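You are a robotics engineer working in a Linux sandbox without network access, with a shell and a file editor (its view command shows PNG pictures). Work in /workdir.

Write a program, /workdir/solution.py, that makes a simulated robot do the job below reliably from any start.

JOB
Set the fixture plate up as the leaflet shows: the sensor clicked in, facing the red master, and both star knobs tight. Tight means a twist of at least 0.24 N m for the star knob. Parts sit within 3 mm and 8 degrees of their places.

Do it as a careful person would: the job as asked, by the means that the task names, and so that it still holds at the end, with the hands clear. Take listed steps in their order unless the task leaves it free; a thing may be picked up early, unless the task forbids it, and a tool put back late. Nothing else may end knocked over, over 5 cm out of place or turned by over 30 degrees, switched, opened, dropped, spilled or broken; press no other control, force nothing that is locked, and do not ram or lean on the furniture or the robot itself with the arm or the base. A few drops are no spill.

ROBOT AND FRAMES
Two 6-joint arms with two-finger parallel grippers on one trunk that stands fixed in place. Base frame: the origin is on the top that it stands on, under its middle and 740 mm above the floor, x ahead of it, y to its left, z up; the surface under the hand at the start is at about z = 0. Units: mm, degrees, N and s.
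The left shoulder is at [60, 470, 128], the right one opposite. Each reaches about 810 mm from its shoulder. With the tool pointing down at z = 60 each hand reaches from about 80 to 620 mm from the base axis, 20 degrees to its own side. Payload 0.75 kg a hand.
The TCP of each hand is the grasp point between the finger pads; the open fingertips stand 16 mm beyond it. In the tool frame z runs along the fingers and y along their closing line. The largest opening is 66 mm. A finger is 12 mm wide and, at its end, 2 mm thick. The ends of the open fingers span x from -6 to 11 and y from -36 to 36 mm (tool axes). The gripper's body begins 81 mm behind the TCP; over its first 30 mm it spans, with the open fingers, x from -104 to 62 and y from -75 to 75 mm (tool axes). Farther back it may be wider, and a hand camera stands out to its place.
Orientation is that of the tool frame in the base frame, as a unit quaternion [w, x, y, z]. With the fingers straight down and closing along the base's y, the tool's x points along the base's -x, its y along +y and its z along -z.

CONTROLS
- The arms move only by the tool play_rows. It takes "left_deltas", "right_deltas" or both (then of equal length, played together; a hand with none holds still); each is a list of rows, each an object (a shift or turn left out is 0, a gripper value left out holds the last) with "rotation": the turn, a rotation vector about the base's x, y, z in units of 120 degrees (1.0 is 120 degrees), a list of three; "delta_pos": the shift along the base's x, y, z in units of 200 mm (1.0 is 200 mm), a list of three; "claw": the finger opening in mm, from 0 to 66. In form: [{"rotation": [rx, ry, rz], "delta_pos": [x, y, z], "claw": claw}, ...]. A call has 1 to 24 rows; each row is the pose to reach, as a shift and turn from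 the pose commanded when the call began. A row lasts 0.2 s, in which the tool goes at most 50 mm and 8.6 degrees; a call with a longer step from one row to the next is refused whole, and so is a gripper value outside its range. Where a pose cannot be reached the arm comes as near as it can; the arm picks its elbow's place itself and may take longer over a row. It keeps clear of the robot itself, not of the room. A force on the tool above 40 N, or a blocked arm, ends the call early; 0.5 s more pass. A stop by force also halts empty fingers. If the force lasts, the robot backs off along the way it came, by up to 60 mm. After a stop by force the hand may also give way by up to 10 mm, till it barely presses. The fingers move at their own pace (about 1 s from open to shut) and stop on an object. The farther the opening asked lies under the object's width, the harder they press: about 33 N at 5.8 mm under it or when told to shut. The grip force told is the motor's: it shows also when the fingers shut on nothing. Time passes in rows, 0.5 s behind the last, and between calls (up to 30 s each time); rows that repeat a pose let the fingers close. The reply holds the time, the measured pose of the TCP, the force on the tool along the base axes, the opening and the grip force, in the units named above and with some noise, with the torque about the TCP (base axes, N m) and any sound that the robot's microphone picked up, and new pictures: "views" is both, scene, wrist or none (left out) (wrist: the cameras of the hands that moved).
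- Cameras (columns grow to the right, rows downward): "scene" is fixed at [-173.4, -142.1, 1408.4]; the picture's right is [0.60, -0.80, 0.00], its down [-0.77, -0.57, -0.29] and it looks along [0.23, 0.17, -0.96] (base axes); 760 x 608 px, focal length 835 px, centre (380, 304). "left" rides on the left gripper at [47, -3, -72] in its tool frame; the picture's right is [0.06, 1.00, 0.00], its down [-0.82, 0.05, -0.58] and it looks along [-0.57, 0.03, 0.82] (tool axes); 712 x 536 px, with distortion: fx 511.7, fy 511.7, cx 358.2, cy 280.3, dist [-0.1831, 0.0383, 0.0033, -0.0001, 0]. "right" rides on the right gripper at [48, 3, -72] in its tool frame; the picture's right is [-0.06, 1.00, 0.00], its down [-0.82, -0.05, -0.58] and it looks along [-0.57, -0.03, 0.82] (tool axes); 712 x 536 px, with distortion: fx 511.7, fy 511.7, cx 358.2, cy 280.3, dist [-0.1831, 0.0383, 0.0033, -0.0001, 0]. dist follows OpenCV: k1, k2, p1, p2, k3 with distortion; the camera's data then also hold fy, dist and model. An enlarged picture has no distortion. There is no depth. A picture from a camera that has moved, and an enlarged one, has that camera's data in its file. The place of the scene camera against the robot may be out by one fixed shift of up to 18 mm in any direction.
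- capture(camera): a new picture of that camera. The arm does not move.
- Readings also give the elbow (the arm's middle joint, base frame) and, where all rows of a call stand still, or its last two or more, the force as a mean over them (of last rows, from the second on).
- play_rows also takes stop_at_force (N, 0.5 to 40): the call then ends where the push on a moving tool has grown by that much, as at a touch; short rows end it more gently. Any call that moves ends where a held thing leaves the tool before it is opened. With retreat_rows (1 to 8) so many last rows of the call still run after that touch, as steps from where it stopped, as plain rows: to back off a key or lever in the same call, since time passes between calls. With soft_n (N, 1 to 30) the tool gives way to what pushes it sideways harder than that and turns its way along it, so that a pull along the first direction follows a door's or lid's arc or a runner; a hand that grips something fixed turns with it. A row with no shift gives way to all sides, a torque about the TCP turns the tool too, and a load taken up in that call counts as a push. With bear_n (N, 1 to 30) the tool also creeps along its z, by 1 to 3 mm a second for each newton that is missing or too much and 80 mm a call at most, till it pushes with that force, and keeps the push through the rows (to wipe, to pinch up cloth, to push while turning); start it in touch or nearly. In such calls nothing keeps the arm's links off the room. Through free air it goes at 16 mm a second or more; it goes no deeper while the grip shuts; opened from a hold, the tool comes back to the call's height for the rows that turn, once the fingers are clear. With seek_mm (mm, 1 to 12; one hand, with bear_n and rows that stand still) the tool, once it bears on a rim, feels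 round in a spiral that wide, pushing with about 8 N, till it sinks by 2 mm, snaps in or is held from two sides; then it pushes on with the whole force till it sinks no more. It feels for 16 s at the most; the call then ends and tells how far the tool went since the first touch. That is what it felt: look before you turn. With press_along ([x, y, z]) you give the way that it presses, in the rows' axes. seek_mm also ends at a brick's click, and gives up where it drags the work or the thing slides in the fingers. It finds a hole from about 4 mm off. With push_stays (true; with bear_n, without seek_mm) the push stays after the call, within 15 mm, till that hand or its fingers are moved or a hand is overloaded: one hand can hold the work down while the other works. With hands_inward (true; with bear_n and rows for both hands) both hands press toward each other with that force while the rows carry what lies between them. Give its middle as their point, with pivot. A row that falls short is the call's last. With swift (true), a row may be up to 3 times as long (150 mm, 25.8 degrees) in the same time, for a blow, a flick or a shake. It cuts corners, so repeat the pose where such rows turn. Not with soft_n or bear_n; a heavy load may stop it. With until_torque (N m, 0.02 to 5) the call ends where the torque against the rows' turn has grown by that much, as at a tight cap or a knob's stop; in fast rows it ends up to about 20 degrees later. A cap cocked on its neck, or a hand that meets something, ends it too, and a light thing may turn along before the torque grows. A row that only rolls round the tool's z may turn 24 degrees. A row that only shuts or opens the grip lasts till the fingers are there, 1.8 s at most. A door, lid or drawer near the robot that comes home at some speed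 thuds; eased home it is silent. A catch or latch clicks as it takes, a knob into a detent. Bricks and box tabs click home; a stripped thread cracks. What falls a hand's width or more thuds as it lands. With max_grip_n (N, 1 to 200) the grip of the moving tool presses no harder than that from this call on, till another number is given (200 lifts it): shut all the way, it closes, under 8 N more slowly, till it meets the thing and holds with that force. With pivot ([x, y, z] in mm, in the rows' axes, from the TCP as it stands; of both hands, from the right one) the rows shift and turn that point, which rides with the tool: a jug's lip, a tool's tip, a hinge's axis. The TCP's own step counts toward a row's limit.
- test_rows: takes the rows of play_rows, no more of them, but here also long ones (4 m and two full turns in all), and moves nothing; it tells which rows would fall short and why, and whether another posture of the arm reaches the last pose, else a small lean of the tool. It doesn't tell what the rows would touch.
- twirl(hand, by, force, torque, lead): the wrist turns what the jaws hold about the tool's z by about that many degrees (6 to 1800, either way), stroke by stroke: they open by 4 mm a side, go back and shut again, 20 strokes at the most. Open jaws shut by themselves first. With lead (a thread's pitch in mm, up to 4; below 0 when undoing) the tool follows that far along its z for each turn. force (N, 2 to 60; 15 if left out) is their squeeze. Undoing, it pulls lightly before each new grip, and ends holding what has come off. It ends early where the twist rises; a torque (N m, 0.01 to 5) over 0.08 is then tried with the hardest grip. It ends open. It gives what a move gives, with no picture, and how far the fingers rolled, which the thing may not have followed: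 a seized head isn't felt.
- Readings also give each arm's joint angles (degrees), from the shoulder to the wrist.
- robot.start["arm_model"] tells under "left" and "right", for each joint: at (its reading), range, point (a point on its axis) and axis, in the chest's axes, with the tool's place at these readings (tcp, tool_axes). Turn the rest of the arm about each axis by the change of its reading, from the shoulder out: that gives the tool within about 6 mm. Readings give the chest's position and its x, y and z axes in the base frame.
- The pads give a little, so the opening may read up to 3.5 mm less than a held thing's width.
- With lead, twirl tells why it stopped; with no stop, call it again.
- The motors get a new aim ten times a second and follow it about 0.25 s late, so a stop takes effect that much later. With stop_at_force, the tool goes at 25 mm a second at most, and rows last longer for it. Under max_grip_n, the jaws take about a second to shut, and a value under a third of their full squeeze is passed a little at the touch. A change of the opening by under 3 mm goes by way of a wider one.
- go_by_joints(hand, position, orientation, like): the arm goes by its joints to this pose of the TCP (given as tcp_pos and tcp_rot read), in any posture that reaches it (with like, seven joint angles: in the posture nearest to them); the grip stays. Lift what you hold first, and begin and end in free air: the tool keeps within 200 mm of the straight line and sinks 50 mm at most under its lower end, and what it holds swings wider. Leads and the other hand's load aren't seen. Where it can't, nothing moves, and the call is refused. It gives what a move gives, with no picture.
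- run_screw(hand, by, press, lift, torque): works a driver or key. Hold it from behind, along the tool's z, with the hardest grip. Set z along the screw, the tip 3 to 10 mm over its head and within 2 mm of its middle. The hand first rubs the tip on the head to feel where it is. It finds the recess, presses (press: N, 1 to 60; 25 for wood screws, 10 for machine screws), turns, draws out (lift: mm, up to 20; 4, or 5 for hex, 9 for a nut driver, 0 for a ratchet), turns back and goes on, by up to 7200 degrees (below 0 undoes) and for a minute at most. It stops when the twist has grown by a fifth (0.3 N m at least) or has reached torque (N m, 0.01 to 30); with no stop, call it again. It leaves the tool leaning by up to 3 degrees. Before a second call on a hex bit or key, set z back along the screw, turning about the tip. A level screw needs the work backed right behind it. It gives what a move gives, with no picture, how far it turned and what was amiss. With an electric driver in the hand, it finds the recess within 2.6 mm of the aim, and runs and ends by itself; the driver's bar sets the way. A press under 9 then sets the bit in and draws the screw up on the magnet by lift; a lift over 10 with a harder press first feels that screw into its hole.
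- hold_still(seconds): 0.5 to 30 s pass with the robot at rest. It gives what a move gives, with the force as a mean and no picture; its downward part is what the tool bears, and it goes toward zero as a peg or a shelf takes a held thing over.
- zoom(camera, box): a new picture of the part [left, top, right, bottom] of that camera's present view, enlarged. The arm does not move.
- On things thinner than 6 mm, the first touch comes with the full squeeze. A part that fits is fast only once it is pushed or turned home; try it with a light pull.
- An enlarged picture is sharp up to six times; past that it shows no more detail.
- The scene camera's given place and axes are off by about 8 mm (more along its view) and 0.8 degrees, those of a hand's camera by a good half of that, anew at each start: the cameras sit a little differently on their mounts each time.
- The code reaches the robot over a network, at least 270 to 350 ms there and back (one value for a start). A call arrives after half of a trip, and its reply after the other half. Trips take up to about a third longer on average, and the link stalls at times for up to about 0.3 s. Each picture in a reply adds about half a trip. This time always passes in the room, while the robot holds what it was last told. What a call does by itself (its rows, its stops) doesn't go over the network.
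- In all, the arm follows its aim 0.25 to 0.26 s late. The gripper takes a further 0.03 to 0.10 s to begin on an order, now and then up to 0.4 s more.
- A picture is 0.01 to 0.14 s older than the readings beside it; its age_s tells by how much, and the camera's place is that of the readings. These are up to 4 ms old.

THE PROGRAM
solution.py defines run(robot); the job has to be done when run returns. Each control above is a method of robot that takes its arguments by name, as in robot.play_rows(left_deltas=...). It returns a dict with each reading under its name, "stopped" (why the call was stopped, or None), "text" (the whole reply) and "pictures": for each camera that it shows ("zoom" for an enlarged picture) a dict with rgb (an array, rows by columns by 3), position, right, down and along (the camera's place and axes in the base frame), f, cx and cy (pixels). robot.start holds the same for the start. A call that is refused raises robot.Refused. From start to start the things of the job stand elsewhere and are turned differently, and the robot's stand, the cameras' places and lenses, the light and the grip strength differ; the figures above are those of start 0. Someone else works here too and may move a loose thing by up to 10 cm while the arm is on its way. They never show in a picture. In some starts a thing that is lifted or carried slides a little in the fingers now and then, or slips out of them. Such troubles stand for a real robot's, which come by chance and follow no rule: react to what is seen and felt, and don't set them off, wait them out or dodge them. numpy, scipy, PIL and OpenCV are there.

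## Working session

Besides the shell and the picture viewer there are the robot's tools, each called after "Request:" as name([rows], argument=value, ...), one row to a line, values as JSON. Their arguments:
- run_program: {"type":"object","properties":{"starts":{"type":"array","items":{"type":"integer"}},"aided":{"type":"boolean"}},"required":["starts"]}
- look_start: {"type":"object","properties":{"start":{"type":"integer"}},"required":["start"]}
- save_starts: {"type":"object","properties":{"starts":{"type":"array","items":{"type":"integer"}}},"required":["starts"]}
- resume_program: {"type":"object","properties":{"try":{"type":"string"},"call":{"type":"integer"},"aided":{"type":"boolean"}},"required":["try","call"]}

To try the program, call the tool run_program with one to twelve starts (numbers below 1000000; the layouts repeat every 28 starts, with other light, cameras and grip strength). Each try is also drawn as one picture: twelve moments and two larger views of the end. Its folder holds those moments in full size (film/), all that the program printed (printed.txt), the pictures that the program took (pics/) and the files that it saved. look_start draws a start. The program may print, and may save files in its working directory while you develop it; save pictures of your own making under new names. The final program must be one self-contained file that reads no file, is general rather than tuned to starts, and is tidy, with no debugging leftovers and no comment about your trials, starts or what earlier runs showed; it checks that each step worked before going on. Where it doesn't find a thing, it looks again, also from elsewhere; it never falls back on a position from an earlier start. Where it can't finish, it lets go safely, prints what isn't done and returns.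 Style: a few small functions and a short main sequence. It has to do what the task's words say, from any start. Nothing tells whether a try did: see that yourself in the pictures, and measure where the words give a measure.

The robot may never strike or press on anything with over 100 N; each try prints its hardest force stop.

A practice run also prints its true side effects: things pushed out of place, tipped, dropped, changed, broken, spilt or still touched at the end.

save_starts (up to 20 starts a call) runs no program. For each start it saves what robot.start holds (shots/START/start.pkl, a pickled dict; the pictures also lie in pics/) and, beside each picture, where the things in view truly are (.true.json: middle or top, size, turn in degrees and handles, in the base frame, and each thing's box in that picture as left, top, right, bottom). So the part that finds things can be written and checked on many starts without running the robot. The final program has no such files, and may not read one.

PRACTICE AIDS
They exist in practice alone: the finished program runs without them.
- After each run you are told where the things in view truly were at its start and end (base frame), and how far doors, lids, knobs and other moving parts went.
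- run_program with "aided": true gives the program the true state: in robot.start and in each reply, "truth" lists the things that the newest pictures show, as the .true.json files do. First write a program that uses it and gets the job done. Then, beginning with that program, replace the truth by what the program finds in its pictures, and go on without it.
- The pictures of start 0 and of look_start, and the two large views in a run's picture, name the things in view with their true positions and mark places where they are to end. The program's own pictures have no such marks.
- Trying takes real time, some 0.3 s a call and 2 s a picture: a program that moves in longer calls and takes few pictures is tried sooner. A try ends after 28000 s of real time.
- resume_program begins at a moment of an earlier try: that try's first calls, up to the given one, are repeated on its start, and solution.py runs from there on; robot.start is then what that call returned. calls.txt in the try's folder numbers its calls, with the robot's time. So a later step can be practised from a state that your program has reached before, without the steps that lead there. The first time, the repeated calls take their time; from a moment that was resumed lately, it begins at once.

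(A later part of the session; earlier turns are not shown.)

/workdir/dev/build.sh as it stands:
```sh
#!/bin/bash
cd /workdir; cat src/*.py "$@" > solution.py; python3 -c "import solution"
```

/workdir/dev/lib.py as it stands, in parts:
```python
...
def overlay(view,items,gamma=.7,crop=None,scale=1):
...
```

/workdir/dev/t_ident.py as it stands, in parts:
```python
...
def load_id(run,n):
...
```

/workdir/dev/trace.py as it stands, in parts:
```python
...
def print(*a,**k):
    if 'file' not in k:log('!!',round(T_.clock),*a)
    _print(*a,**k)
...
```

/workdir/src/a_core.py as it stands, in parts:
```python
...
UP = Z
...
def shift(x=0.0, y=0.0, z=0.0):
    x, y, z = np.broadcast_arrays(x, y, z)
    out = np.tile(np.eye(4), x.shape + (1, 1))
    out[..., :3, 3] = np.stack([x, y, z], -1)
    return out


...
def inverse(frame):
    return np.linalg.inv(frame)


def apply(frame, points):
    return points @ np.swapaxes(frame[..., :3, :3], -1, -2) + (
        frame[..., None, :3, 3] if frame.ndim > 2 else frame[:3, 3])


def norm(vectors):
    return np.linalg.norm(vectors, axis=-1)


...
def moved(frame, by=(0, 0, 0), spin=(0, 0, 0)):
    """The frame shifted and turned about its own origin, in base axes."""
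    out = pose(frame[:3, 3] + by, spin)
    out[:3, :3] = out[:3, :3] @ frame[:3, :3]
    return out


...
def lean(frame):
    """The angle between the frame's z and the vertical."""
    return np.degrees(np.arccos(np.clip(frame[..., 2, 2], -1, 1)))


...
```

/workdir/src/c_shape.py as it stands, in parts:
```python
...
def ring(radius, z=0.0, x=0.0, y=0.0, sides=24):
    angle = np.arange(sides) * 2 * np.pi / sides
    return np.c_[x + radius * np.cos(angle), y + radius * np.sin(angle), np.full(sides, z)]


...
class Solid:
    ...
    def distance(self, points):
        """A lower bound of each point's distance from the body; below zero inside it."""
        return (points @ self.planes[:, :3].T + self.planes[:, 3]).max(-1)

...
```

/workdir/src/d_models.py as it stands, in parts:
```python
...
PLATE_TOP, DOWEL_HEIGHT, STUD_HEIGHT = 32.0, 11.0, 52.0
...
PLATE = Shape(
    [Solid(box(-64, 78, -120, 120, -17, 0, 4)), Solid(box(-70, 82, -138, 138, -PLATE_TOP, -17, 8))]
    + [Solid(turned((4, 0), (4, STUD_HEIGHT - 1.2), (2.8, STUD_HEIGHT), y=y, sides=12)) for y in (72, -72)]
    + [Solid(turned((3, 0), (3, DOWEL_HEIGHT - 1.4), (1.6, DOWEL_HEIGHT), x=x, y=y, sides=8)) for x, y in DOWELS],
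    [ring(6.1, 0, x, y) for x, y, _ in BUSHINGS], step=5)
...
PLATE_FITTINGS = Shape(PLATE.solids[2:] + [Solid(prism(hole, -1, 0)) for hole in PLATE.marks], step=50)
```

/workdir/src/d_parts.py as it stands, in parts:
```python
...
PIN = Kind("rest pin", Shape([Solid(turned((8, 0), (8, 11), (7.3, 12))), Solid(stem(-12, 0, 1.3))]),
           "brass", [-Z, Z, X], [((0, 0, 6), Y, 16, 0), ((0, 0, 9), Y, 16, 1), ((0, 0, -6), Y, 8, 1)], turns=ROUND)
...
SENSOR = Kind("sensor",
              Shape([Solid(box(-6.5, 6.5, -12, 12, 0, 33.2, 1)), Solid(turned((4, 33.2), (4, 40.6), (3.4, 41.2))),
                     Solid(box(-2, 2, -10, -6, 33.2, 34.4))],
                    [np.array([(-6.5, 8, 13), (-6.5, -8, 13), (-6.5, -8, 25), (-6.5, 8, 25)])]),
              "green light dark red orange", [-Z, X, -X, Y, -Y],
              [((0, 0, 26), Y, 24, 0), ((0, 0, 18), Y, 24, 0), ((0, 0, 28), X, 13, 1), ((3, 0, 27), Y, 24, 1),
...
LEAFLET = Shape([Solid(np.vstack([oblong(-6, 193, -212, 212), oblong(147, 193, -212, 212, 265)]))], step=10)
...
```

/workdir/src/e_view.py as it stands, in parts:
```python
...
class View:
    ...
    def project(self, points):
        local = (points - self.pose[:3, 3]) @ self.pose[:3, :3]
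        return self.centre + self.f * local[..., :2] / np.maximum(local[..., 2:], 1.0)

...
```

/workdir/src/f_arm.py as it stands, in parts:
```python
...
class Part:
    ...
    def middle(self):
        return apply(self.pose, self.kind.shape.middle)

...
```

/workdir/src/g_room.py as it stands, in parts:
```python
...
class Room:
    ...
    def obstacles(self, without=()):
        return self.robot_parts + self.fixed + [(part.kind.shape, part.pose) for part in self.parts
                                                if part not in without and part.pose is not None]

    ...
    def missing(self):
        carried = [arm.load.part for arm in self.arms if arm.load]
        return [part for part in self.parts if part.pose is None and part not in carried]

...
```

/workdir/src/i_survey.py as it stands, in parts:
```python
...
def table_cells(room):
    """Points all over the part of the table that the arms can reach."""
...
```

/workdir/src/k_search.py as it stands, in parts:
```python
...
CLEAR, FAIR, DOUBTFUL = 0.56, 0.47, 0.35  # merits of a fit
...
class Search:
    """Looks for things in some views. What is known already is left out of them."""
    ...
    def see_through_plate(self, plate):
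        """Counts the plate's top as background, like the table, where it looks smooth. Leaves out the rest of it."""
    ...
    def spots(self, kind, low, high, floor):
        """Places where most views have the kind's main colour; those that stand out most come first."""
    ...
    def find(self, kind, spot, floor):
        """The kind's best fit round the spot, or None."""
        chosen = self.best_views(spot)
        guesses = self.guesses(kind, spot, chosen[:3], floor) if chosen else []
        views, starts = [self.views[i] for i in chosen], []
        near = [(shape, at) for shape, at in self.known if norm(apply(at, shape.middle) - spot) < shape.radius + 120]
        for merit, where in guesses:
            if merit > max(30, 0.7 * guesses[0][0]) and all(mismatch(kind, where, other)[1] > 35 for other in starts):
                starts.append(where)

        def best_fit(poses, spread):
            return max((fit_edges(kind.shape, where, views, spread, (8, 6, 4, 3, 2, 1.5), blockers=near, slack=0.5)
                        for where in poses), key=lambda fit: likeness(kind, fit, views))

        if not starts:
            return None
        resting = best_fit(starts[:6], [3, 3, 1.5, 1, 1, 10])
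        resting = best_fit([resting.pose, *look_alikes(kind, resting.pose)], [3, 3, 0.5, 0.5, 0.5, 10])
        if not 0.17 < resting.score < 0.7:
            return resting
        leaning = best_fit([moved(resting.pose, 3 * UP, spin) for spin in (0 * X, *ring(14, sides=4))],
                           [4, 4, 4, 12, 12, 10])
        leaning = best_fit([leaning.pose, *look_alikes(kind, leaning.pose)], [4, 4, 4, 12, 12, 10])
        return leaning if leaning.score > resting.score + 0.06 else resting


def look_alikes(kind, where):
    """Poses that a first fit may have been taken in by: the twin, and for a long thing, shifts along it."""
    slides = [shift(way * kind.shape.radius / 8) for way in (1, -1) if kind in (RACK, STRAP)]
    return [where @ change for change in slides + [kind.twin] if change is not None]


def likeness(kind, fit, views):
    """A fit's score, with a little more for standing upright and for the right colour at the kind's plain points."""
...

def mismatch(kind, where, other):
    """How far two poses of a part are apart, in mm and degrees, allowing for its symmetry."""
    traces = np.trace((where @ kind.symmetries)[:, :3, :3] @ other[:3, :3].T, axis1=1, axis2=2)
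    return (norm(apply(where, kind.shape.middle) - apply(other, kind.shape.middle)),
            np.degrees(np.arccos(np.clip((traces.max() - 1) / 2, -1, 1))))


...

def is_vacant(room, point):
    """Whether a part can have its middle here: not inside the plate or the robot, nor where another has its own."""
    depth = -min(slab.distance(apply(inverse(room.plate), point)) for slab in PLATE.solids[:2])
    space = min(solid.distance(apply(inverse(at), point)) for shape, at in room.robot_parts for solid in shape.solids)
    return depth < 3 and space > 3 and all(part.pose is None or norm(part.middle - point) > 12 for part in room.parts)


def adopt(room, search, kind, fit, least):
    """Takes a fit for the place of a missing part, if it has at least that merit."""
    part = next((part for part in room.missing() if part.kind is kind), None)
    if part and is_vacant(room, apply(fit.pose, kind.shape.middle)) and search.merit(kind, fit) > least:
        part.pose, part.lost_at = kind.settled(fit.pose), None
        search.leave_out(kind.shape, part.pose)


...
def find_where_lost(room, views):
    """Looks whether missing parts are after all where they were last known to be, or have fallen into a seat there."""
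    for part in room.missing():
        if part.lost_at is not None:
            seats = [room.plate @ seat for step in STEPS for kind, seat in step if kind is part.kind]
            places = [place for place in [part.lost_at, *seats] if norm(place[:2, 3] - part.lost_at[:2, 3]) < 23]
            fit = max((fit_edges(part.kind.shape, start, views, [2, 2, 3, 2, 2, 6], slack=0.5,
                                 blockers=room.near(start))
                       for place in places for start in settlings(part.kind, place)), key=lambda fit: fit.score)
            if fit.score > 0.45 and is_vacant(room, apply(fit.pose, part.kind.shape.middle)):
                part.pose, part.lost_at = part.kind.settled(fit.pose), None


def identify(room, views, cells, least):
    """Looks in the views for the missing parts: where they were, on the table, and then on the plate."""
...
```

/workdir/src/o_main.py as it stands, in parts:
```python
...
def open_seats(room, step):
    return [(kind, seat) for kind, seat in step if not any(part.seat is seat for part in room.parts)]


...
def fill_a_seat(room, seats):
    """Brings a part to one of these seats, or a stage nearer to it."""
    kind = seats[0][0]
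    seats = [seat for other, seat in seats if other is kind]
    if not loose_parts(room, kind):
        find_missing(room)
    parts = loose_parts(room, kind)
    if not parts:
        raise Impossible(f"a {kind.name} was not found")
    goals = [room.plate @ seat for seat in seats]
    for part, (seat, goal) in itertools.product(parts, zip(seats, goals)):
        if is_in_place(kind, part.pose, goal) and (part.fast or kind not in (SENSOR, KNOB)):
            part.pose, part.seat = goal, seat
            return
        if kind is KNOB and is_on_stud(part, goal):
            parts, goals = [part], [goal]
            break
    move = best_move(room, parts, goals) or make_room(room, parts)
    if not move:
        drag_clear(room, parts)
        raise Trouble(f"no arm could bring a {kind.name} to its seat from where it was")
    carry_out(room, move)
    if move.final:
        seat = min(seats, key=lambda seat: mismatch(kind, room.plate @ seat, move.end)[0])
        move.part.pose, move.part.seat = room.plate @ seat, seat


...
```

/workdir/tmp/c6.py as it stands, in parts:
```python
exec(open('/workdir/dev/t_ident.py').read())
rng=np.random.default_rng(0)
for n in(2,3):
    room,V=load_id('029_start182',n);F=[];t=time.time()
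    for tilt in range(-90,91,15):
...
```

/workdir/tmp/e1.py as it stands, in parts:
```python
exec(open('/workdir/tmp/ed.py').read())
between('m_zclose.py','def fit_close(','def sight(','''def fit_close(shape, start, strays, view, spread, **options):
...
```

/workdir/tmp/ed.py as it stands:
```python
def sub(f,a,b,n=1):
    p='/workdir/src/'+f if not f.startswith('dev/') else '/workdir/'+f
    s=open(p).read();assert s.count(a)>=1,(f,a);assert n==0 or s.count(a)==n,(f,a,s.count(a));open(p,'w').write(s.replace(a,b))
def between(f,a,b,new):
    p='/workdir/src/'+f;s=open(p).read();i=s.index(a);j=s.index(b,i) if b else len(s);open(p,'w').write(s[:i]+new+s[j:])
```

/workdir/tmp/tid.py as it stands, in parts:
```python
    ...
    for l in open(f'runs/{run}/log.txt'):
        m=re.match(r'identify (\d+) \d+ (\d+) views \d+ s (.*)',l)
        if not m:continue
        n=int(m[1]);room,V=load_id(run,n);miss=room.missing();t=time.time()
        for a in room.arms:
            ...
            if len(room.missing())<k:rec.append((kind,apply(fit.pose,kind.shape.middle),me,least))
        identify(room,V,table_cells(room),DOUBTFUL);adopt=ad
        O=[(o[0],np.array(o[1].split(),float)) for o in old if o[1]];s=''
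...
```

```bash
cd /workdir; export OMP_NUM_THREADS=1 OPENBLAS_NUM_THREADS=1; python3 - <<'E'
exec(open('/workdir/tmp/ed.py').read())
between('k_search.py','def is_vacant','def adopt','''def is_vacant(room, kind, where):
    """Whether a part can be here, with its middle clear of the other things. A pin sinks into a bushing by half."""
    point = apply(where, kind.shape.middle)
    space = min(solid.distance(apply(inverse(at), point)) for shape, at in room.obstacles() if shape is not LEAFLET
                for solid in shape.solids if solid not in PLATE_FITTINGS.solids)
    return (space > (-3 if kind is PIN else 2)
            and all(part.pose is None or norm(part.middle - point) > 12 for part in room.parts))


''')
sub('k_search.py','is_vacant(room, apply(fit.pose, kind.shape.middle))','is_vacant(room, kind, fit.pose)')
sub('k_search.py','is_vacant(room, apply(fit.pose, part.kind.shape.middle))','is_vacant(room, part.kind, fit.pose)')
sub('k_search.py','''        leaning = best_fit([moved(resting.pose, 3 * UP, spin) for spin in (0 * X, *ring(14, sides=4))],
                           [4, 4, 4, 12, 12, 10])
''','''        spins = [0 * X, *ring(14, sides=4), *(ring(32, sides=6) if floor else ())]
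        leaning = best_fit([moved(resting.pose, 3 * UP, spin) for spin in spins], [4, 4, 4, 12, 12, 10])
''')
E
python3 tmp/c5.py
```

```text
171 3 2 1 s [('heel post', (array([320., 152.,  40.]), 90))] 0.67 0.64 [320. 152.  40.] 90 |
171 4 5 1 s [('heel post', (array([320., 153.,  40.]), 90))] 0.66 0.66 [320. 153.  40.] 90 |
172 4 2 0 s [('heel post', (array([250.,  52.,  49.]), 0))]
172 5 4 0 s [('heel post', (array([250.,  52.,  49.]), 0))]
174 8 3 1 s [('heel post', (array([294.,  93.,  59.]), 0))] 0.67 0.65 [294.  93.  59.] 0 |
174 9 5 1 s [('heel post', (array([294.,  93.,  60.]), 0))] 0.67 0.65 [294.  93.  60.] 0 |
174 10 27 3 s [('heel post', (array([295.,  93.,  59.]), 0))] 0.71 0.7 [295.  93.  59.] 0 |
178 8 2 0 s [('heel post', (array([310., 104.,  59.]), 0))] 0.7 0.74 [310. 104.  59.] 0 |
178 9 4 1 s [('heel post', (array([310., 104.,  60.]), 0))] 0.73 0.77 [310. 104.  60.] 0 |
178 12 2 0 s [('heel post', (array([310., 104.,  58.]), 0))] 0.72 0.76 [310. 104.  58.] 0 |
178 13 4 1 s [('heel post', (array([310., 104.,  59.]), 0))] 0.78 0.79 [310. 104.  59.] 0 |
180 3 2 7 s [('heel post', None)] 0.47 0.43 [254. 168.   9.] 90 | 0.47 0.43 [254. 168.   9.] 90 | 0.47 0.43 [254. 168.   9.] 90 |
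182 2 2 4 s [('sensor', None)] 0.66 0.66 [365.  -9.  38.] 93 | 0.66 0.66 [365.  -9.  38.] 93 | 0.66 0.66 [365.  -9.  38.] 93 |
182 3 4 12 s [('sensor', None)] 0.7 0.73 [361.   3.  39.] 90 | 0.7 0.73 [361.   3.  39.] 90 | 0.66 0.66 [365.  -9.  38.] 93 |
182 6 2 5 s [('sensor', None)] 0.59 0.61 [360.  -8.  41.] 88 | 0.59 0.61 [360.  -8.  41.] 88 | 0.55 0.56 [365.   1.  49.] 105 |
182 7 4 12 s [('sensor', None)] 0.72 0.77 [361.  -8.  35.] 98 | 0.72 0.77 [361.  -8.  35.] 98 | 0.56 0.6 [366.  -8.  29.] 121 |
173 4 2 1 s [('rest pin', None)] 0.27 0.37 [ 329. -145.   39.] 90 | 0.27 0.37 [ 329. -145.   39.] 90 | 0.21 0.3 [ 324. -137.   58.] 141 |
173 5 5 1 s [('rest pin', (array([ 323., -138.,   44.]), 129))] 0.64 0.72 [ 323. -138.   44.] 129 |
174 2 2 0 s [('rest pin', None)] 0.18 0.44 [383.  22.  43.] 97 | 0.18 0.44 [383.  22.  43.] 97 |
```

```bash
cd /workdir; export OMP_NUM_THREADS=1 OPENBLAS_NUM_THREADS=1; cat > tmp/c7.py <<'E'
exec(open('/workdir/dev/t_ident.py').read())
room,V=load_id('029_start182',3)
s=Search(V,[(sh,at) for sh,at in room.obstacles() if sh is not PLATE]);s.see_through_plate(room.plate)
corners = apply(room.plate, PLATE.corners)[:, :2]
fe=fit_edges
def fit_edges(sh,st,*a,**k):
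    f=fe(sh,st,*a,**k);print('    ',apply(st,sh.middle).round(),round(lean(st)),'>',apply(f.pose,sh.middle).round(),round(lean(f.pose)),round(f.score,2),f.samples);return f
for floor in(44,):
    for spot in s.spots(SENSOR,corners.min(0),corners.max(0),floor):
        print(floor,spot);f=s.find(SENSOR,spot,floor)
E
python3 tmp/c7.py
```

```text
44 [361.14   7.97  52.  ]
     [362.  -3.  51.] 90 > [362.  -4.  50.] 90 0.29 192
     [362.  -3.  51.] 90 > [363.  -4.  50.] 90 0.36 151
     [363.  -4.  56.] 90 > [363.  -5.  56.] 90 0.46 172
     [363.  -4.  56.] 90 > [362.  -5.  56.] 90 0.42 204
     [363.  -2.  56.] 90 > [362.  -3.  55.] 90 0.31 200
     [362.  -2.  51.] 90 > [363.  -3.  50.] 90 0.32 179
     [363.  -4.  50.] 90 > [363.  -4.  50.] 90 0.37 146
     [363.  -4.  50.] 90 > [362.  -5.  50.] 90 0.29 181
     [363.  -4.  53.] 90 > [360.  -5.  54.] 91 0.38 172
     [363.  -3.  48.] 104 > [362.  -3.  49.] 98 0.38 147
     [363.  -4.  53.] 90 > [359.  -5.  55.] 91 0.37 172
     [363.  -3.  58.] 76 > [360.  -4.  56.] 74 0.39 199
     [363.  -4.  53.] 90 > [361.  -3.  51.] 96 0.4 176
     [363.  -0.  42.] 122 > [364.  -3.  42.] 116 0.35 65
     [361.  -3.  47.] 105 > [358.  -3.  47.] 99 0.52 136
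     [364.  -3.  58.] 74 > [363.  -3.  58.] 73 0.33 218
     [363.  -1.  64.] 58 > [363.   1.  63.] 65 0.25 240
     [361.  -3.  58.] 75 > [363.  -5.  58.] 72 0.3 224
     [364.  -3.  47.] 106 > [364.  -3.  48.] 99 0.33 118
     [358.  -3.  47.] 99 > [357.  -3.  47.] 97 0.54 135
     [358.  -3.  47.] 99 > [358.  -3.  47.] 98 0.47 171
44 [361.14 -13.03  52.  ]
     [362.  -2.  51.] 90 > [363.  -3.  50.] 90 0.29 359
     [362.  -4.  51.] 90 > [362.  -5.  50.] 90 0.28 341
     [362.  -4.  51.] 90 > [362.  -5.  50.] 90 0.33 288
     [362.  -2.  51.] 90 > [363.  -3.  49.] 90 0.35 293
     [363.   0.  56.] 90 > [362.  -0.  56.] 90 0.32 437
     [363.   0.  56.] 90 > [364.  -0.  56.] 90 0.27 348
     [363.  -3.  49.] 90 > [364.  -3.  48.] 90 0.39 292
     [363.  -3.  49.] 90 > [363.  -3.  49.] 90 0.31 336
     [364.  -3.  51.] 90 > [363.  -2.  49.] 78 0.43 331
     [364.  -3.  56.] 76 > [361.  -3.  50.] 79 0.38 365
     [364.  -3.  52.] 90 > [362.  -3.  49.] 79 0.35 353
     [364.  -3.  46.] 104 > [364.  -3.  46.] 91 0.41 193
     [364.  -3.  51.] 91 > [363.  -2.  48.] 79 0.43 326
     [364.  -6.  62.] 58 > [362.  -4.  62.] 61 0.23 463
     [365.  -3.  57.] 74 > [362.  -4.  57.] 85 0.31 418
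     [362.  -3.  46.] 105 > [360.  -4.  44.] 97 0.43 264
     [364.  -6.  41.] 122 > [362.  -4.  43.] 110 0.4 176
     [365.  -3.  46.] 106 > [364.  -3.  44.] 98 0.24 102
     [362.  -3.  57.] 75 > [362.  -3.  54.] 83 0.3 371
     [363.  -2.  48.] 79 > [363.  -2.  48.] 78 0.43 324
     [363.  -2.  48.] 79 > [364.  -3.  48.] 79 0.38 355
44 [376.14  -7.03  52.  ]
     [362.   0.  51.] 90 > [362.  -0.  51.] 90 0.34 595
     [362.   0.  51.] 90 > [362.  -1.  52.] 90 0.37 497
     [362.  -6.  51.] 90 > [362.  -5.  52.] 90 0.38 565
     [362.  -6.  51.] 90 > [362.  -5.  52.] 90 0.43 459
     [362.  -4.  56.] 90 > [362.  -5.  56.] 89 0.33 545
     [362.  -4.  56.] 90 > [362.  -5.  55.] 89 0.36 493
     [362.  -5.  52.] 90 > [362.  -5.  52.] 90 0.44 474
     [362.  -5.  52.] 90 > [362.  -5.  52.] 90 0.39 587
     [362.  -5.  55.] 90 > [362.  -5.  53.] 85 0.46 559
     [362.  -4.  50.] 104 > [362.  -5.  52.] 89 0.47 532
     [362.  -5.  55.] 90 > [362.  -5.  53.] 84 0.45 555
     [362.  -4.  60.] 76 > [362.  -5.  53.] 81 0.44 561
     [362.  -5.  55.] 90 > [362.  -5.  53.] 85 0.46 563
     [362.  -2.  44.] 122 > [361.  -4.  42.] 122 0.35 283
     [361.  -4.  50.] 105 > [358.  -5.  45.] 88 0.36 410
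     [363.  -4.  61.] 74 > [363.  -5.  58.] 70 0.32 602
     [362.  -2.  66.] 58 > [361.  -4.  65.] 56 0.33 662
     [361.  -4.  61.] 74 > [361.  -6.  56.] 68 0.36 608
     [363.  -4.  50.] 105 > [363.  -5.  50.] 87 0.41 540
     [362.  -5.  53.] 85 > [362.  -5.  53.] 85 0.46 557
     [362.  -5.  53.] 85 > [362.  -5.  53.] 86 0.42 641
```

```bash
cd /workdir; export OMP_NUM_THREADS=1 OPENBLAS_NUM_THREADS=1; python3 - <<'E'
exec(open('/workdir/tmp/ed.py').read())
sub('k_search.py','''        spins = [0 * X, *ring(14, sides=4), *(ring(32, sides=6) if floor else ())]
        leaning = best_fit([moved(resting.pose, 3 * UP, spin) for spin in spins], [4, 4, 4, 12, 12, 10])
''','''        middle, spins = shift(*kind.shape.middle), [0 * X, *ring(14, sides=4), *(ring(32, sides=6) if floor else ())]
        leaning = best_fit([moved(resting.pose @ middle, (2 + norm(spin) / 8) * UP, spin) @ inverse(middle)
                            for spin in spins], [4, 4, 4, 12, 12, 10])
''')
E
python3 tmp/c5.py 182 173
```

```text
182 2 2 4 s [('sensor', None)] 0.59 0.59 [366.  -8.  38.] 90 | 0.59 0.59 [366.  -8.  38.] 90 | 0.59 0.59 [366.  -8.  38.] 90 |
182 3 4 7 s [('sensor', (array([358.,  -4.,  61.]), 96))] 0.7 0.73 [361.   3.  39.] 90 | 0.7 0.73 [361.   3.  39.] 90 | 0.63 0.65 [361.  -3.  38.] 90 |
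182 6 2 5 s [('sensor', None)] 0.59 0.57 [363.   1.  49.] 107 | 0.59 0.57 [363.   1.  49.] 107 | 0.56 0.6 [360.  -7.  41.] 88 |
182 7 4 12 s [('sensor', None)] 0.5 0.52 [366.  -4.  38.] 90 | 0.5 0.52 [366.  -4.  38.] 90 | 0.49 0.49 [362.   5.  56.] 102 |
173 4 2 1 s [('rest pin', None)] 0.34 0.44 [ 328. -144.   40.] 80 | 0.34 0.44 [ 328. -144.   40.] 80 | 0.14 0.23 [ 326. -138.   57.] 180 |
173 5 5 1 s [('rest pin', (array([ 323., -138.,   44.]), 129))] 0.64 0.72 [ 323. -138.   44.] 129 |
```

```bash
cd /workdir; export OMP_NUM_THREADS=1 OPENBLAS_NUM_THREADS=1; python3 - <<'E'
exec(open('/workdir/tmp/ed.py').read())
sub('k_search.py','''                        for where in poses), key=lambda fit: likeness(kind, fit, views))
''','''                        for where in poses), key=lambda fit: likeness(kind, fit, views) - sunk(kind, fit, near) / 2)
''')
sub('k_search.py','''def mismatch(kind''','''def sunk(kind, fit, others):
    """The share of a fit's edges that lie inside other things."""
    points = apply(fit.pose, kind.shape.samples[::4, :3])
    return np.any([solid.distance(apply(inverse(at), points)) < -1.5
                   for shape, at in others for solid in shape.solids], 0).mean()


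def mismatch(kind''')
E
python3 tmp/c5.py 182 173; python3 tmp/c7.py | head -44
```

```text
182 2 2 2 s [('sensor', (array([359.,  -7.,  58.]), 77))] 0.59 0.59 [366.  -8.  38.] 90 | 0.59 0.59 [366.  -8.  38.] 90 | 0.59 0.59 [366.  -8.  38.] 90 |
182 3 4 8 s [('sensor', (array([358.,  -4.,  62.]), 96))] 0.63 0.65 [361.  -3.  38.] 90 | 0.63 0.65 [361.  -3.  38.] 90 | 0.61 0.63 [361.   5.  39.] 90 |
182 6 2 5 s [('sensor', None)] 0.56 0.6 [360.  -7.  41.] 88 | 0.56 0.6 [360.  -7.  41.] 88 | 0.52 0.56 [365.  -7.  38.] 114 |
182 7 4 13 s [('sensor', None)] 0.49 0.49 [362.   5.  56.] 102 | 0.49 0.49 [362.   5.  56.] 102 | 0.48 0.49 [365. -12.  39.] 90 |
173 4 2 1 s [('rest pin', None)] 0.34 0.44 [ 328. -144.   40.] 80 | 0.34 0.44 [ 328. -144.   40.] 80 | 0.14 0.23 [ 326. -138.   57.] 180 |
173 5 5 1 s [('rest pin', (array([ 323., -138.,   44.]), 129))] 0.64 0.72 [ 323. -138.   44.] 129 |
44 [361.14   7.97  52.  ]
     [362.  -3.  51.] 90 > [362.  -4.  50.] 90 0.29 192
     [362.  -3.  51.] 90 > [363.  -4.  50.] 90 0.36 151
     [363.  -4.  56.] 90 > [363.  -5.  56.] 90 0.46 172
     [363.  -4.  56.] 90 > [362.  -5.  56.] 90 0.42 204
     [363.  -2.  56.] 90 > [362.  -3.  55.] 90 0.31 200
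     [362.  -2.  51.] 90 > [363.  -3.  50.] 90 0.32 179
     [362.  -4.  50.] 90 > [362.  -5.  50.] 90 0.27 194
     [362.  -4.  50.] 90 > [362.  -4.  50.] 90 0.36 154
     [362.  -4.  52.] 90 > [360.  -5.  54.] 92 0.41 160
     [362.  -4.  54.] 104 > [359.  -4.  58.] 97 0.41 214
     [362.  -4.  54.] 90 > [359.  -5.  56.] 90 0.38 159
     [362.  -4.  54.] 76 > [360.  -4.  53.] 74 0.35 187
     [362.  -4.  54.] 91 > [360.  -5.  57.] 90 0.43 197
     [362.  -4.  56.] 122 > [361.  -4.  54.] 114 0.28 174
     [362.  -4.  56.] 105 > [359.  -4.  59.] 97 0.31 200
     [362.  -4.  56.] 74 > [361.  -4.  56.] 72 0.34 208
     [362.  -4.  56.] 58 > [362.  -4.  55.] 59 0.31 218
     [362.  -4.  56.] 76 > [363.  -5.  55.] 73 0.28 191
     [362.  -4.  56.] 106 > [363.  -3.  52.] 96 0.42 167
     [359.  -4.  58.] 97 > [358.  -4.  62.] 96 0.45 218
     [359.  -4.  58.] 97 > [359.  -5.  60.] 93 0.36 232
44 [361.14 -13.03  52.  ]
     [362.  -2.  51.] 90 > [363.  -3.  50.] 90 0.29 359
     [362.  -4.  51.] 90 > [362.  -5.  50.] 90 0.28 341
     [362.  -4.  51.] 90 > [362.  -5.  50.] 90 0.33 288
     [362.  -2.  51.] 90 > [363.  -3.  49.] 90 0.35 293
     [363.   0.  56.] 90 > [362.  -0.  56.] 90 0.32 437
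     [363.   0.  56.] 90 > [364.  -0.  56.] 90 0.27 348
     [363.  -3.  49.] 90 > [364.  -3.  48.] 90 0.39 292
     [363.  -3.  49.] 90 > [363.  -3.  49.] 90 0.31 336
     [364.  -3.  50.] 90 > [363.  -2.  48.] 79 0.42 326
     [364.  -3.  52.] 76 > [363.  -2.  49.] 78 0.43 335
     [364.  -3.  52.] 90 > [362.  -2.  49.] 78 0.38 376
     [364.  -3.  52.] 104 > [364.  -3.  46.] 91 0.41 233
     [364.  -3.  52.] 91 > [363.  -2.  49.] 79 0.44 330
     [364.  -3.  54.] 58 > [361.  -3.  53.] 67 0.3 412
     [364.  -3.  54.] 74 > [363.  -3.  50.] 78 0.29 395
     [364.  -3.  54.] 105 > [364.  -1.  50.] 99 0.37 354
     [364.  -3.  54.] 122 > [361.  -2.  52.] 111 0.34 284
     [364.  -3.  54.] 106 > [367.  -3.  51.] 98 0.29 369
     [364.  -3.  54.] 75 > [363.  -3.  50.] 83 0.3 343
     [363.  -2.  49.] 78 > [363.  -2.  48.] 78 0.44 326
     [363.  -2.  49.] 78 > [364.  -3.  48.] 78 0.38 356
```

```bash
cd /workdir; export OMP_NUM_THREADS=1 OPENBLAS_NUM_THREADS=1; python3 - <<'E'
exec(open('/workdir/tmp/ed.py').read())
between('k_search.py','        middle, spins = shift','        leaning = best_fit([leaning.pose','''        leans = [tipped(kind, resting.pose, spin) for spin in (0 * X, *ring(14, sides=4))]
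        if floor:  # among the things on the plate, it may lean more steeply
            leans += [tipped(kind, where, spin) for where in starts[:6] for spin in ring(30, sides=4)]
        leaning = best_fit(leans, [4, 4, 4, 12, 12, 10])
''')
sub('k_search.py','''def look_alikes(kind''','''def tipped(kind, where, spin):
    """The pose turned about the part's middle, and raised a little."""
    return moved(where @ shift(*kind.shape.middle), (2 + norm(spin) / 8) * UP, spin) @ shift(*-kind.shape.middle)


def look_alikes(kind''')
E
python3 tmp/c5.py 182 173 174; for b in 025 026 027 028; do echo $b $(cat runs/${b}_*/printed.txt | sed 's/Step [0-9]: //; s/[0-9.]* mm/N mm/' | grep -v 'fixture is set' | sort | uniq -c | sort -rn | grep -E 'left the' | tr '\n' ';'); done
```

```text
174 8 3 1 s [('heel post', (array([294.,  93.,  59.]), 0))] 0.67 0.65 [294.  93.  59.] 0 |
174 9 5 2 s [('heel post', (array([294.,  93.,  60.]), 0))] 0.67 0.65 [294.  93.  60.] 0 |
174 10 27 3 s [('heel post', (array([295.,  93.,  59.]), 0))] 0.71 0.7 [295.  93.  59.] 0 |
182 2 2 4 s [('sensor', (array([362.,  -7.,  58.]), 61))] 0.63 0.6 [362.  -7.  58.] 61 | 0.59 0.59 [366.  -8.  38.] 90 | 0.59 0.59 [366.  -8.  38.] 90 |
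182 3 4 12 s [('sensor', (array([362.,  -7.,  57.]), 59))] 0.63 0.65 [361.  -3.  38.] 90 | 0.63 0.65 [361.  -3.  38.] 90 | 0.63 0.6 [362.  -7.  57.] 59 |
182 6 2 5 s [('sensor', (array([362.,  -7.,  57.]), 61))] 0.67 0.63 [362.  -7.  57.] 61 | 0.62 0.6 [362.  -0.  54.] 120 | 0.62 0.6 [362.  -0.  54.] 120 |
182 7 4 7 s [('sensor', (array([362.,  -7.,  58.]), 58))] 0.65 0.62 [362.  -7.  58.] 58 | 0.48 0.49 [365. -12.  39.] 90 | 0.48 0.5 [365. -12.  39.] 90 |
173 4 2 1 s [('rest pin', None)] 0.27 0.37 [ 329. -145.   39.] 90 | 0.27 0.37 [ 329. -145.   39.] 90 | 0.14 0.23 [ 326. -138.   57.] 180 |
173 5 5 1 s [('rest pin', (array([ 323., -138.,   44.]), 129))] 0.64 0.73 [ 323. -138.   44.] 129 |
174 2 2 1 s [('rest pin', None)] 0.18 0.44 [382.  21.  44.] 97 | 0.18 0.44 [382.  21.  44.] 97 |
025 1 the rest pin has left the right hand.;
026
027 1 the sensor holder has left the left hand.; 1 the clamp strap has left the right hand.;
028 1 the rest pin has left the left hand.; 1 the master has left the right hand.; 1 the heel post has left the left hand.;
```

```bash
cd /workdir; export OMP_NUM_THREADS=1 OPENBLAS_NUM_THREADS=1; python3 - <<'E'
s=open('tmp/tid.py').read()
s=s.replace(r"identify (\d+) \d+ (\d+) views",r"identify (\d+) \d+ (?:0\.\d+ )?(\d+) views").replace("        n=int(m[1]);","        if int(m[1])>3:continue\n        n=int(m[1]);").replace('table_cells(room),DOUBTFUL)','table_cells(room),FAIR)')
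open('tmp/tid2.py','w').write(s)
E
(python3 tmp/tid2.py runs/028_* > tmp/r1.txt 2>&1 &  python3 tmp/tid2.py runs/029_* > tmp/r2.txt 2>&1; wait); cat tmp/r1.txt tmp/r2.txt | cut -c1-220
```

```text
028_start146 same
028_start148 2 (2 views, 0 s) NEW master[398, -460, 25] 0.91; GONE master[399, -461, 45]; missing []
028_start148 3 (2 views, 0 s) master[398, -460, 25] 0.89; missing []
028_start153 same
028_start154 same
028_start157 1 (45 views, 13 s) missing ['rest pin']
028_start157 2 (67 views, 2 s) pin[335, 390, 11] 0.64; missing []
028_start157 3 (2 views, 0 s) pin[286, 35, 44] 0.72; missing []
028_start168 1 (44 views, 17 s) sensor[270, 432, 17] 0.49; pin[315, 325, 11] 0.48; NEW post[160, 332, 24] 0.47; missing []
028_start168 2 (64 views, 5 s) missing ['heel post']
028_start168 3 (2 views, 1 s) pin[327, 251, 1] 0.54; NEW post[159, 332, 27] 0.54; missing []
028_start170 same
028_start175 2 (2 views, 0 s) pin[496, 376, 12] 0.70; missing []
028_start183 2 (3 views, 0 s) pin[511, 374, 7] 0.85; missing []
028_start184 same
028_start187 1 (47 views, 14 s) missing ['rest pin']
028_start187 2 (67 views, 5 s) missing ['rest pin']
028_start187 3 (25 views, 1 s) pin[88, 43, 12] 0.77; missing []
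028_start214 2 (2 views, 5 s) missing ['heel post']
028_start214 3 (4 views, 11 s) missing ['heel post']
029_start169 2 (2 views, 0 s) pin[100, -43, 12] 0.78; missing []
029_start169 3 (2 views, 5 s) missing ['heel post']
029_start171 1 (45 views, 16 s) missing ['star knob']
029_start171 2 (68 views, 9 s) knob[36, -236, 14] 0.54; missing []
029_start171 3 (2 views, 0 s) NEW post[320, 152, 40] 0.67; missing []
029_start172 2 (2 views, 0 s) pin[24, -100, 8] 0.81; missing []
029_start172 3 (2 views, 0 s) NEW locator[287, 2, 43] 0.76; GONE locator[287, 5, 52]; missing []
029_start173 2 (2 views, 1 s) pin[320, -137, 36] 0.77; missing []
029_start173 3 (2 views, 1 s) pin[323, -137, 40] 0.58; missing []
029_start174 2 (2 views, 1 s) missing ['rest pin']
029_start174 3 (5 views, 1 s) pin[307, -21, 40] 0.59; missing []
029_start176 2 (2 views, 0 s) holder[462, -88, 10] 0.77; missing []
029_start176 3 (2 views, 0 s) holder[423, -102, 11] 0.85; missing []
029_start177 2 (2 views, 0 s) pin[105, 226, 8] 0.78; missing []
029_start177 3 (2 views, 0 s) pin[80, -60, 8] 0.76; missing []
029_start178 2 (2 views, 0 s) holder[324, 352, 13] 0.90; missing []
029_start178 3 (2 views, 0 s) holder[354, 3, 40] 0.74; missing []
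029_start179 2 (2 views, 0 s) pin[254, 75, 40] 0.65; missing []
029_start179 3 (2 views, 1 s) pin[253, 58, 39] 0.64; missing []
029_start180 2 (2 views, 0 s) locator[151, 95, 12] 0.79; missing []
029_start180 3 (2 views, 1 s) NEW post[253, 168, 7] 0.55; missing []
029_start181 2 (2 views, 0 s) sensor[289, -102, 39] 0.76; missing []
029_start181 3 (2 views, 4 s) missing ['heel post']
029_start182 2 (2 views, 5 s) NEW sensor[362, -7, 58] 0.63; missing []
029_start182 3 (4 views, 13 s) NEW sensor[362, -7, 57] 0.63; missing []
```

```bash
cd /workdir; export OMP_NUM_THREADS=1 OPENBLAS_NUM_THREADS=1; for r in 172 179; do grep -A8 '^identify 3 ' runs/029_start$r/log.txt | cut -c1-150; done; cat > tmp/c8.py <<'E'
exec(open('/workdir/dev/t_ident.py').read())
rows=[]
for run,n in(('029_start172',3),('029_start179',3),('029_start173',3),('029_start174',2)):
    room,V=load_id(run,n);p=room.missing()[0];identify(room,V,table_cells(room),FAIR)
    P=p.middle if p.pose is not None else np.array([307,-21,40.]);print(P,p.pose is not None and lean(p.pose))
    ims=[]
    for v in V[:2]:
        x,y=v.project(P)
        for items in([],[(p.kind.shape,p.pose)] if p.pose is not None else []):
            im=overlay(v,items,scale=3) if items else cv2.resize(np.ascontiguousarray(v.rgb[...,::-1]),None,fx=3,fy=3,interpolation=cv2.INTER_CUBIC)
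            ims.append(cv2.getRectSubPix(im,(220,220),(float(3*x),float(3*y))))
    rows.append(np.hstack(ims))
cv2.imwrite('tmp/c3.png',np.vstack(rows))
E
python3 tmp/c8.py
```

```text
identify 3 722 0.56 2 views 0 s locator[286.6 4.7 51.5]1
== 722 blue corner locator right final 2.73 [291.3 9.6 39.4] 1 > [209.7 -106.9 32.0] 0 tilt 1 0 w 34
  sight 0.74 225 [-0.1 -3.1 -7.8] [0.5 -2.3 1.0] #31
   alike 0.63
  sight 0.66 201 [-0.2 -0.0 -0.2] [0.1 -0.0 0.1] #32
   alike 0.68
  creep [-0.6 -0.3 0.2] [0.2 -0.3 0.2]
  withdraw 1.90 [0.0 -1.9 -3.5]
  took 33.20 33.20
identify 3 436 0.56 2 views 0 s pin[253.4 55.7 37.2]1
== 436 rest pin left final 3.03 [338.2 586.1 12.0] 0 > [277.3 142.8 32.0] 0 tilt 0 0 w 16
  sight 0.61 62 [0.0 0.0 -0.4] [-0.0 0.1 0.1] #9
  sight 0.69 63 [0.1 -0.1 -0.5] [-0.1 0.2 -0.1] #10
  creep [-0.1 -0.0 -0.2] [0.0 -0.1 0.3]
  withdraw 3.80 [0.1 1.1 -0.7]
  took 14.40 14.40
  measure_load 0.62 33 [-0.1 -0.1 -0.3] [0.2 0.1 -0.0] #11
  plate_in 0.59 225 [-0.5 -0.1 0.1] [0.0 0.0 0.0] #12
[286.75   1.69  43.1 ] 0.9470681998274524
[252.99  58.04  39.14] 16.46962806332723
[ 322.98 -137.46   40.3 ] 78.59085211783548
[307. -21.  40.] False
```

View /workdir/tmp/c3.png

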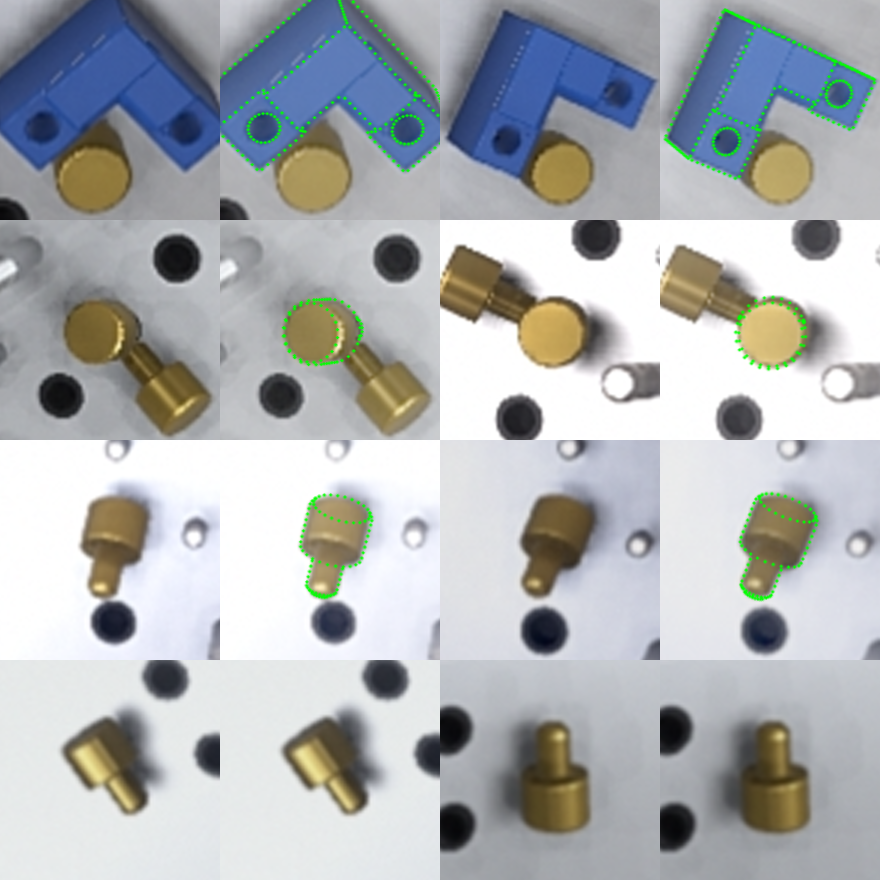

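```bash
cd /workdir; export OMP_NUM_THREADS=1 OPENBLAS_NUM_THREADS=1; cp src/k_search.py tmp/k_sunk.py; python3 - <<'E'
exec(open('/workdir/tmp/ed.py').read())
sub('k_search.py',' - sunk(kind, fit, near) / 2)',')')
between('k_search.py','def sunk(','def mismatch','')
E
python3 tmp/c5.py 182 173 174 & python3 tmp/c8.py; wait
```

```text
174 8 3 1 s [('heel post', (array([294.,  93.,  59.]), 0))] 0.67 0.65 [294.  93.  59.] 0 |
[286.75   1.69  43.1 ] 0.9470681998274524
[252.99  58.04  39.14] 16.46962806332723
[ 322.98 -137.46   40.3 ] 78.59085211783548
[307. -21.  40.] False
174 9 5 2 s [('heel post', (array([294.,  93.,  60.]), 0))] 0.67 0.65 [294.  93.  60.] 0 |
174 10 27 3 s [('heel post', (array([295.,  93.,  59.]), 0))] 0.71 0.7 [295.  93.  59.] 0 |
182 2 2 5 s [('sensor', (array([362.,  -7.,  58.]), 61))] 0.63 0.6 [362.  -7.  58.] 61 | 0.59 0.59 [366.  -8.  38.] 90 | 0.59 0.59 [366.  -8.  38.] 90 |
182 3 4 11 s [('sensor', (array([362.,  -7.,  57.]), 59))] 0.7 0.73 [361.   3.  39.] 90 | 0.7 0.73 [361.   3.  39.] 90 | 0.63 0.65 [361.  -3.  38.] 90 |
182 6 2 5 s [('sensor', (array([362.,  -7.,  57.]), 61))] 0.67 0.63 [362.  -7.  57.] 61 | 0.62 0.6 [362.  -0.  54.] 120 | 0.62 0.6 [362.  -0.  54.] 120 |
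182 7 4 8 s [('sensor', (array([362.,  -7.,  58.]), 58))] 0.65 0.62 [362.  -7.  58.] 58 | 0.5 0.52 [366.  -4.  38.] 90 | 0.48 0.5 [366.  -5.  38.] 90 |
173 4 2 1 s [('rest pin', None)] 0.27 0.37 [ 329. -145.   39.] 90 | 0.27 0.37 [ 329. -145.   39.] 90 | 0.14 0.23 [ 326. -138.   57.] 180 |
173 5 5 1 s [('rest pin', (array([ 323., -138.,   44.]), 129))] 0.64 0.73 [ 323. -138.   44.] 129 |
174 2 2 1 s [('rest pin', None)] 0.18 0.44 [382.  21.  44.] 97 | 0.18 0.44 [382.  21.  44.] 97 |
```

```bash
cd /workdir; export OMP_NUM_THREADS=1 OPENBLAS_NUM_THREADS=1; python3 - <<'E'
exec(open('/workdir/tmp/ed.py').read())
sub('k_search.py',' and is_vacant(room, part.kind, fit.pose):',':')
sub('k_search.py','for kind, seat in step if kind is part.kind]','for kind, seat in open_seats(room, step) if kind is part.kind]')
sub('k_search.py','norm(part.middle - point) > 12','norm(part.middle - point) > 10')
sub('k_search.py','part.lost_at[:2, 3]) < 23]','part.lost_at[:2, 3]) < 30]')
E
sed -n '/^class Search/,/def colours_at/p;/    def find(self/,/^def likeness/p;/^def is_vacant/,/^def adopt/p;/^def find_where_lost/,/^def identify/p' src/k_search.py; awk 'length>120{print FILENAME": "FNR}' src/*.py; python3 tmp/unused.py; python3 tmp/c5.py 171 172 178
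```

```text
class Search:
    """Looks for things in some views. What is known already is left out of them."""

    def __init__(self, views, known):
        self.views, self.known = views, []
        self.maps = [view.colours.copy() for view in views]
        for shape, at in known:
            self.leave_out(shape, at)

    def leave_out(self, shape, at):
        self.known.append((shape, at))
        own = next((kind.colours for kind in KINDS_BY_CLARITY if kind.shape is shape), " ".join(COLOURS))
        self.blank(shape, at, own)

    def blank(self, shape, at, own=""):
        """Blanks a thing's outline, except where the bright colour of another thing shows in it."""
        table = np.uint8([i if name in BRIGHT and name not in own else 0 for i, name in enumerate(COLOURS)])
        for view, colours in zip(self.views, self.maps):
            inside = cv2.dilate(view.outline(shape, at), np.ones((7, 7))) > 0
            colours[inside] = table[colours[inside]]

    def see_through_plate(self, plate):
        """Counts the plate's top as background, like the table, where it looks smooth. Leaves out the rest of it."""
        self.blank(PLATE_FITTINGS, plate)
        for view, colours in zip(self.views, self.maps):
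            top, level = view.outline(PLATE_FACE, plate), cv2.GaussianBlur(view.rgb[..., 1], (3, 3), 0.7)
            rough = cv2.morphologyEx(level, cv2.MORPH_GRADIENT, np.ones((3, 3))) > 0.08 * level + 4
            rough = rough & (colours > 0) & cv2.erode(top, np.ones((9, 9)))
            smooth = top > cv2.morphologyEx(rough, cv2.MORPH_CLOSE, np.ones((9, 9)))
            colours[smooth & (colours == COLOURS.index("light"))] = COLOURS.index("wood")
            colours[(view.outline(PLATE, plate) > top) & (colours >= COLOURS.index("blue"))] = 0

    def colours_at(self, points):
    def find(self, kind, spot, floor):
        """The kind's best fit round the spot, or None."""
        chosen = self.best_views(spot)
        guesses = self.guesses(kind, spot, chosen[:3], floor) if chosen else []
        views, starts = [self.views[i] for i in chosen], []
        near = [(shape, at) for shape, at in self.known if norm(apply(at, shape.middle) - spot) < shape.radius + 120]
        for merit, where in guesses:
            if merit > max(30, 0.7 * guesses[0][0]) and all(mismatch(kind, where, other)[1] > 35 for other in starts):
                starts.append(where)

        def best_fit(poses, spread):
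            return max((fit_edges(kind.shape, where, views, spread, (8, 6, 4, 3, 2, 1.5), blockers=near, slack=0.5)
                        for where in poses), key=lambda fit: likeness(kind, fit, views))

        if not starts:
            return None
        resting = best_fit(starts[:6], [3, 3, 1.5, 1, 1, 10])
        resting = best_fit([resting.pose, *look_alikes(kind, resting.pose)], [3, 3, 0.5, 0.5, 0.5, 10])
        if not 0.17 < resting.score < 0.7:
            return resting
        leans = [tipped(kind, resting.pose, spin) for spin in (0 * X, *ring(14, sides=4))]
        if floor:  # among the things on the plate, it may lean more steeply
            leans += [tipped(kind, where, spin) for where in starts[:6] for spin in ring(30, sides=4)]
        leaning = best_fit(leans, [4, 4, 4, 12, 12, 10])
        leaning = best_fit([leaning.pose, *look_alikes(kind, leaning.pose)], [4, 4, 4, 12, 12, 10])
        return leaning if leaning.score > resting.score + 0.06 else resting


def tipped(kind, where, spin):
    """The pose turned about the part's middle, and raised a little."""
    return moved(where @ shift(*kind.shape.middle), (2 + norm(spin) / 8) * UP, spin) @ shift(*-kind.shape.middle)


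def look_alikes(kind, where):
    """Poses that a first fit may have been taken in by: the twin, and for a long thing, shifts along it."""
    slides = [shift(way * kind.shape.radius / 8) for way in (1, -1) if kind in (RACK, STRAP)]
    return [where @ change for change in slides + [kind.twin] if change is not None]


def likeness(kind, fit, views):
def is_vacant(room, kind, where):
    """Whether a part can be here, with its middle clear of the other things. A pin sinks into a bushing by half."""
    point = apply(where, kind.shape.middle)
    space = min(solid.distance(apply(inverse(at), point)) for shape, at in room.obstacles() if shape is not LEAFLET
                for solid in shape.solids if solid not in PLATE_FITTINGS.solids)
    return (space > (-3 if kind is PIN else 2)
            and all(part.pose is None or norm(part.middle - point) > 10 for part in room.parts))


def adopt(room, search, kind, fit, least):
def find_where_lost(room, views):
    """Looks whether missing parts are after all where they were last known to be, or have fallen into a seat there."""
    for part in room.missing():
        if part.lost_at is not None:
            seats = [room.plate @ seat for step in STEPS for kind, seat in open_seats(room, step) if kind is part.kind]
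            places = [place for place in [part.lost_at, *seats] if norm(place[:2, 3] - part.lost_at[:2, 3]) < 30]
            fit = max((fit_edges(part.kind.shape, start, views, [2, 2, 3, 2, 2, 6], slack=0.5,
                                 blockers=room.near(start))
                       for place in places for start in settlings(part.kind, place)), key=lambda fit: fit.score)
            if fit.score > 0.45:
                part.pose, part.lost_at = part.kind.settled(fit.pose), None


def identify(room, views, cells, least):
unused run
[(22, 'guesses'), (22, 'tighten'), (23, 'fit_edges'), (24, 'set_up'), (25, 'calibrate'), (25, 'fill_a_seat'), (26, 'find'), (46, 'plan_move')]
[]
171 3 2 1 s [('heel post', (array([320., 152.,  40.]), 90))] 0.67 0.64 [320. 152.  40.] 90 |
171 4 5 2 s [('heel post', (array([320., 153.,  40.]), 90))] 0.66 0.66 [320. 153.  40.] 90 |
172 4 2 0 s [('heel post', (array([250.,  52.,  49.]), 0))]
172 5 4 0 s [('heel post', (array([250.,  52.,  49.]), 0))]
178 8 2 0 s [('heel post', (array([310., 104.,  59.]), 0))] 0.7 0.74 [310. 104.  59.] 0 |
178 9 4 1 s [('heel post', (array([310., 104.,  60.]), 0))] 0.73 0.77 [310. 104.  60.] 0 |
178 12 2 0 s [('heel post', (array([310., 104.,  58.]), 0))] 0.72 0.76 [310. 104.  58.] 0 |
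178 13 4 1 s [('heel post', (array([310., 104.,  59.]), 0))] 0.78 0.79 [310. 104.  59.] 0 |
```

```bash
cd /workdir; export OMP_NUM_THREADS=1 OPENBLAS_NUM_THREADS=1; python3 - <<'E'
exec(open('/workdir/tmp/ed.py').read())
sub('o_main.py','''            break
    move = best_move''','''            break
    parts = [part for part in parts if part.middle[2] > PLATE_TOP] or parts  # on the plate, they are in the way
    move = best_move''')
E
rm -rf tmp/src_v9; cp -r src tmp/src_v9; dev/build.sh dev/trace.py; python3 dev/smoke.py 023_start84 | tail -3; grep -c 'TRACE ERROR' tmp/smoke_023_start84/log.txt; dev/build.sh dev/trace.py dev/x_drop.py; df -h /workdir | tail -1; ps aux --sort=-rss | head -5 | cut -c1-150
```

```text
The fixture is set up.
0
/dev/vda        252G   11G   71G  13% /
USER       PID %CPU %MEM    VSZ   RSS TTY      STAT START   TIME COMMAND
root         1  2.2  0.3  63136 12892 ?        S<Ll 12:37   0:28 /process_api --firecracker-init --addr 0.0.0.0:2024 --max-ws-buffer-size 32768 --bloc
agent     3091  0.0  0.1   5764  4728 ?        Ss   12:45   0:00 bash /dev/fd/3
agent     4123  0.0  0.1   7112  4208 ?        R    12:58   0:00 ps aux --sort=-rss
```

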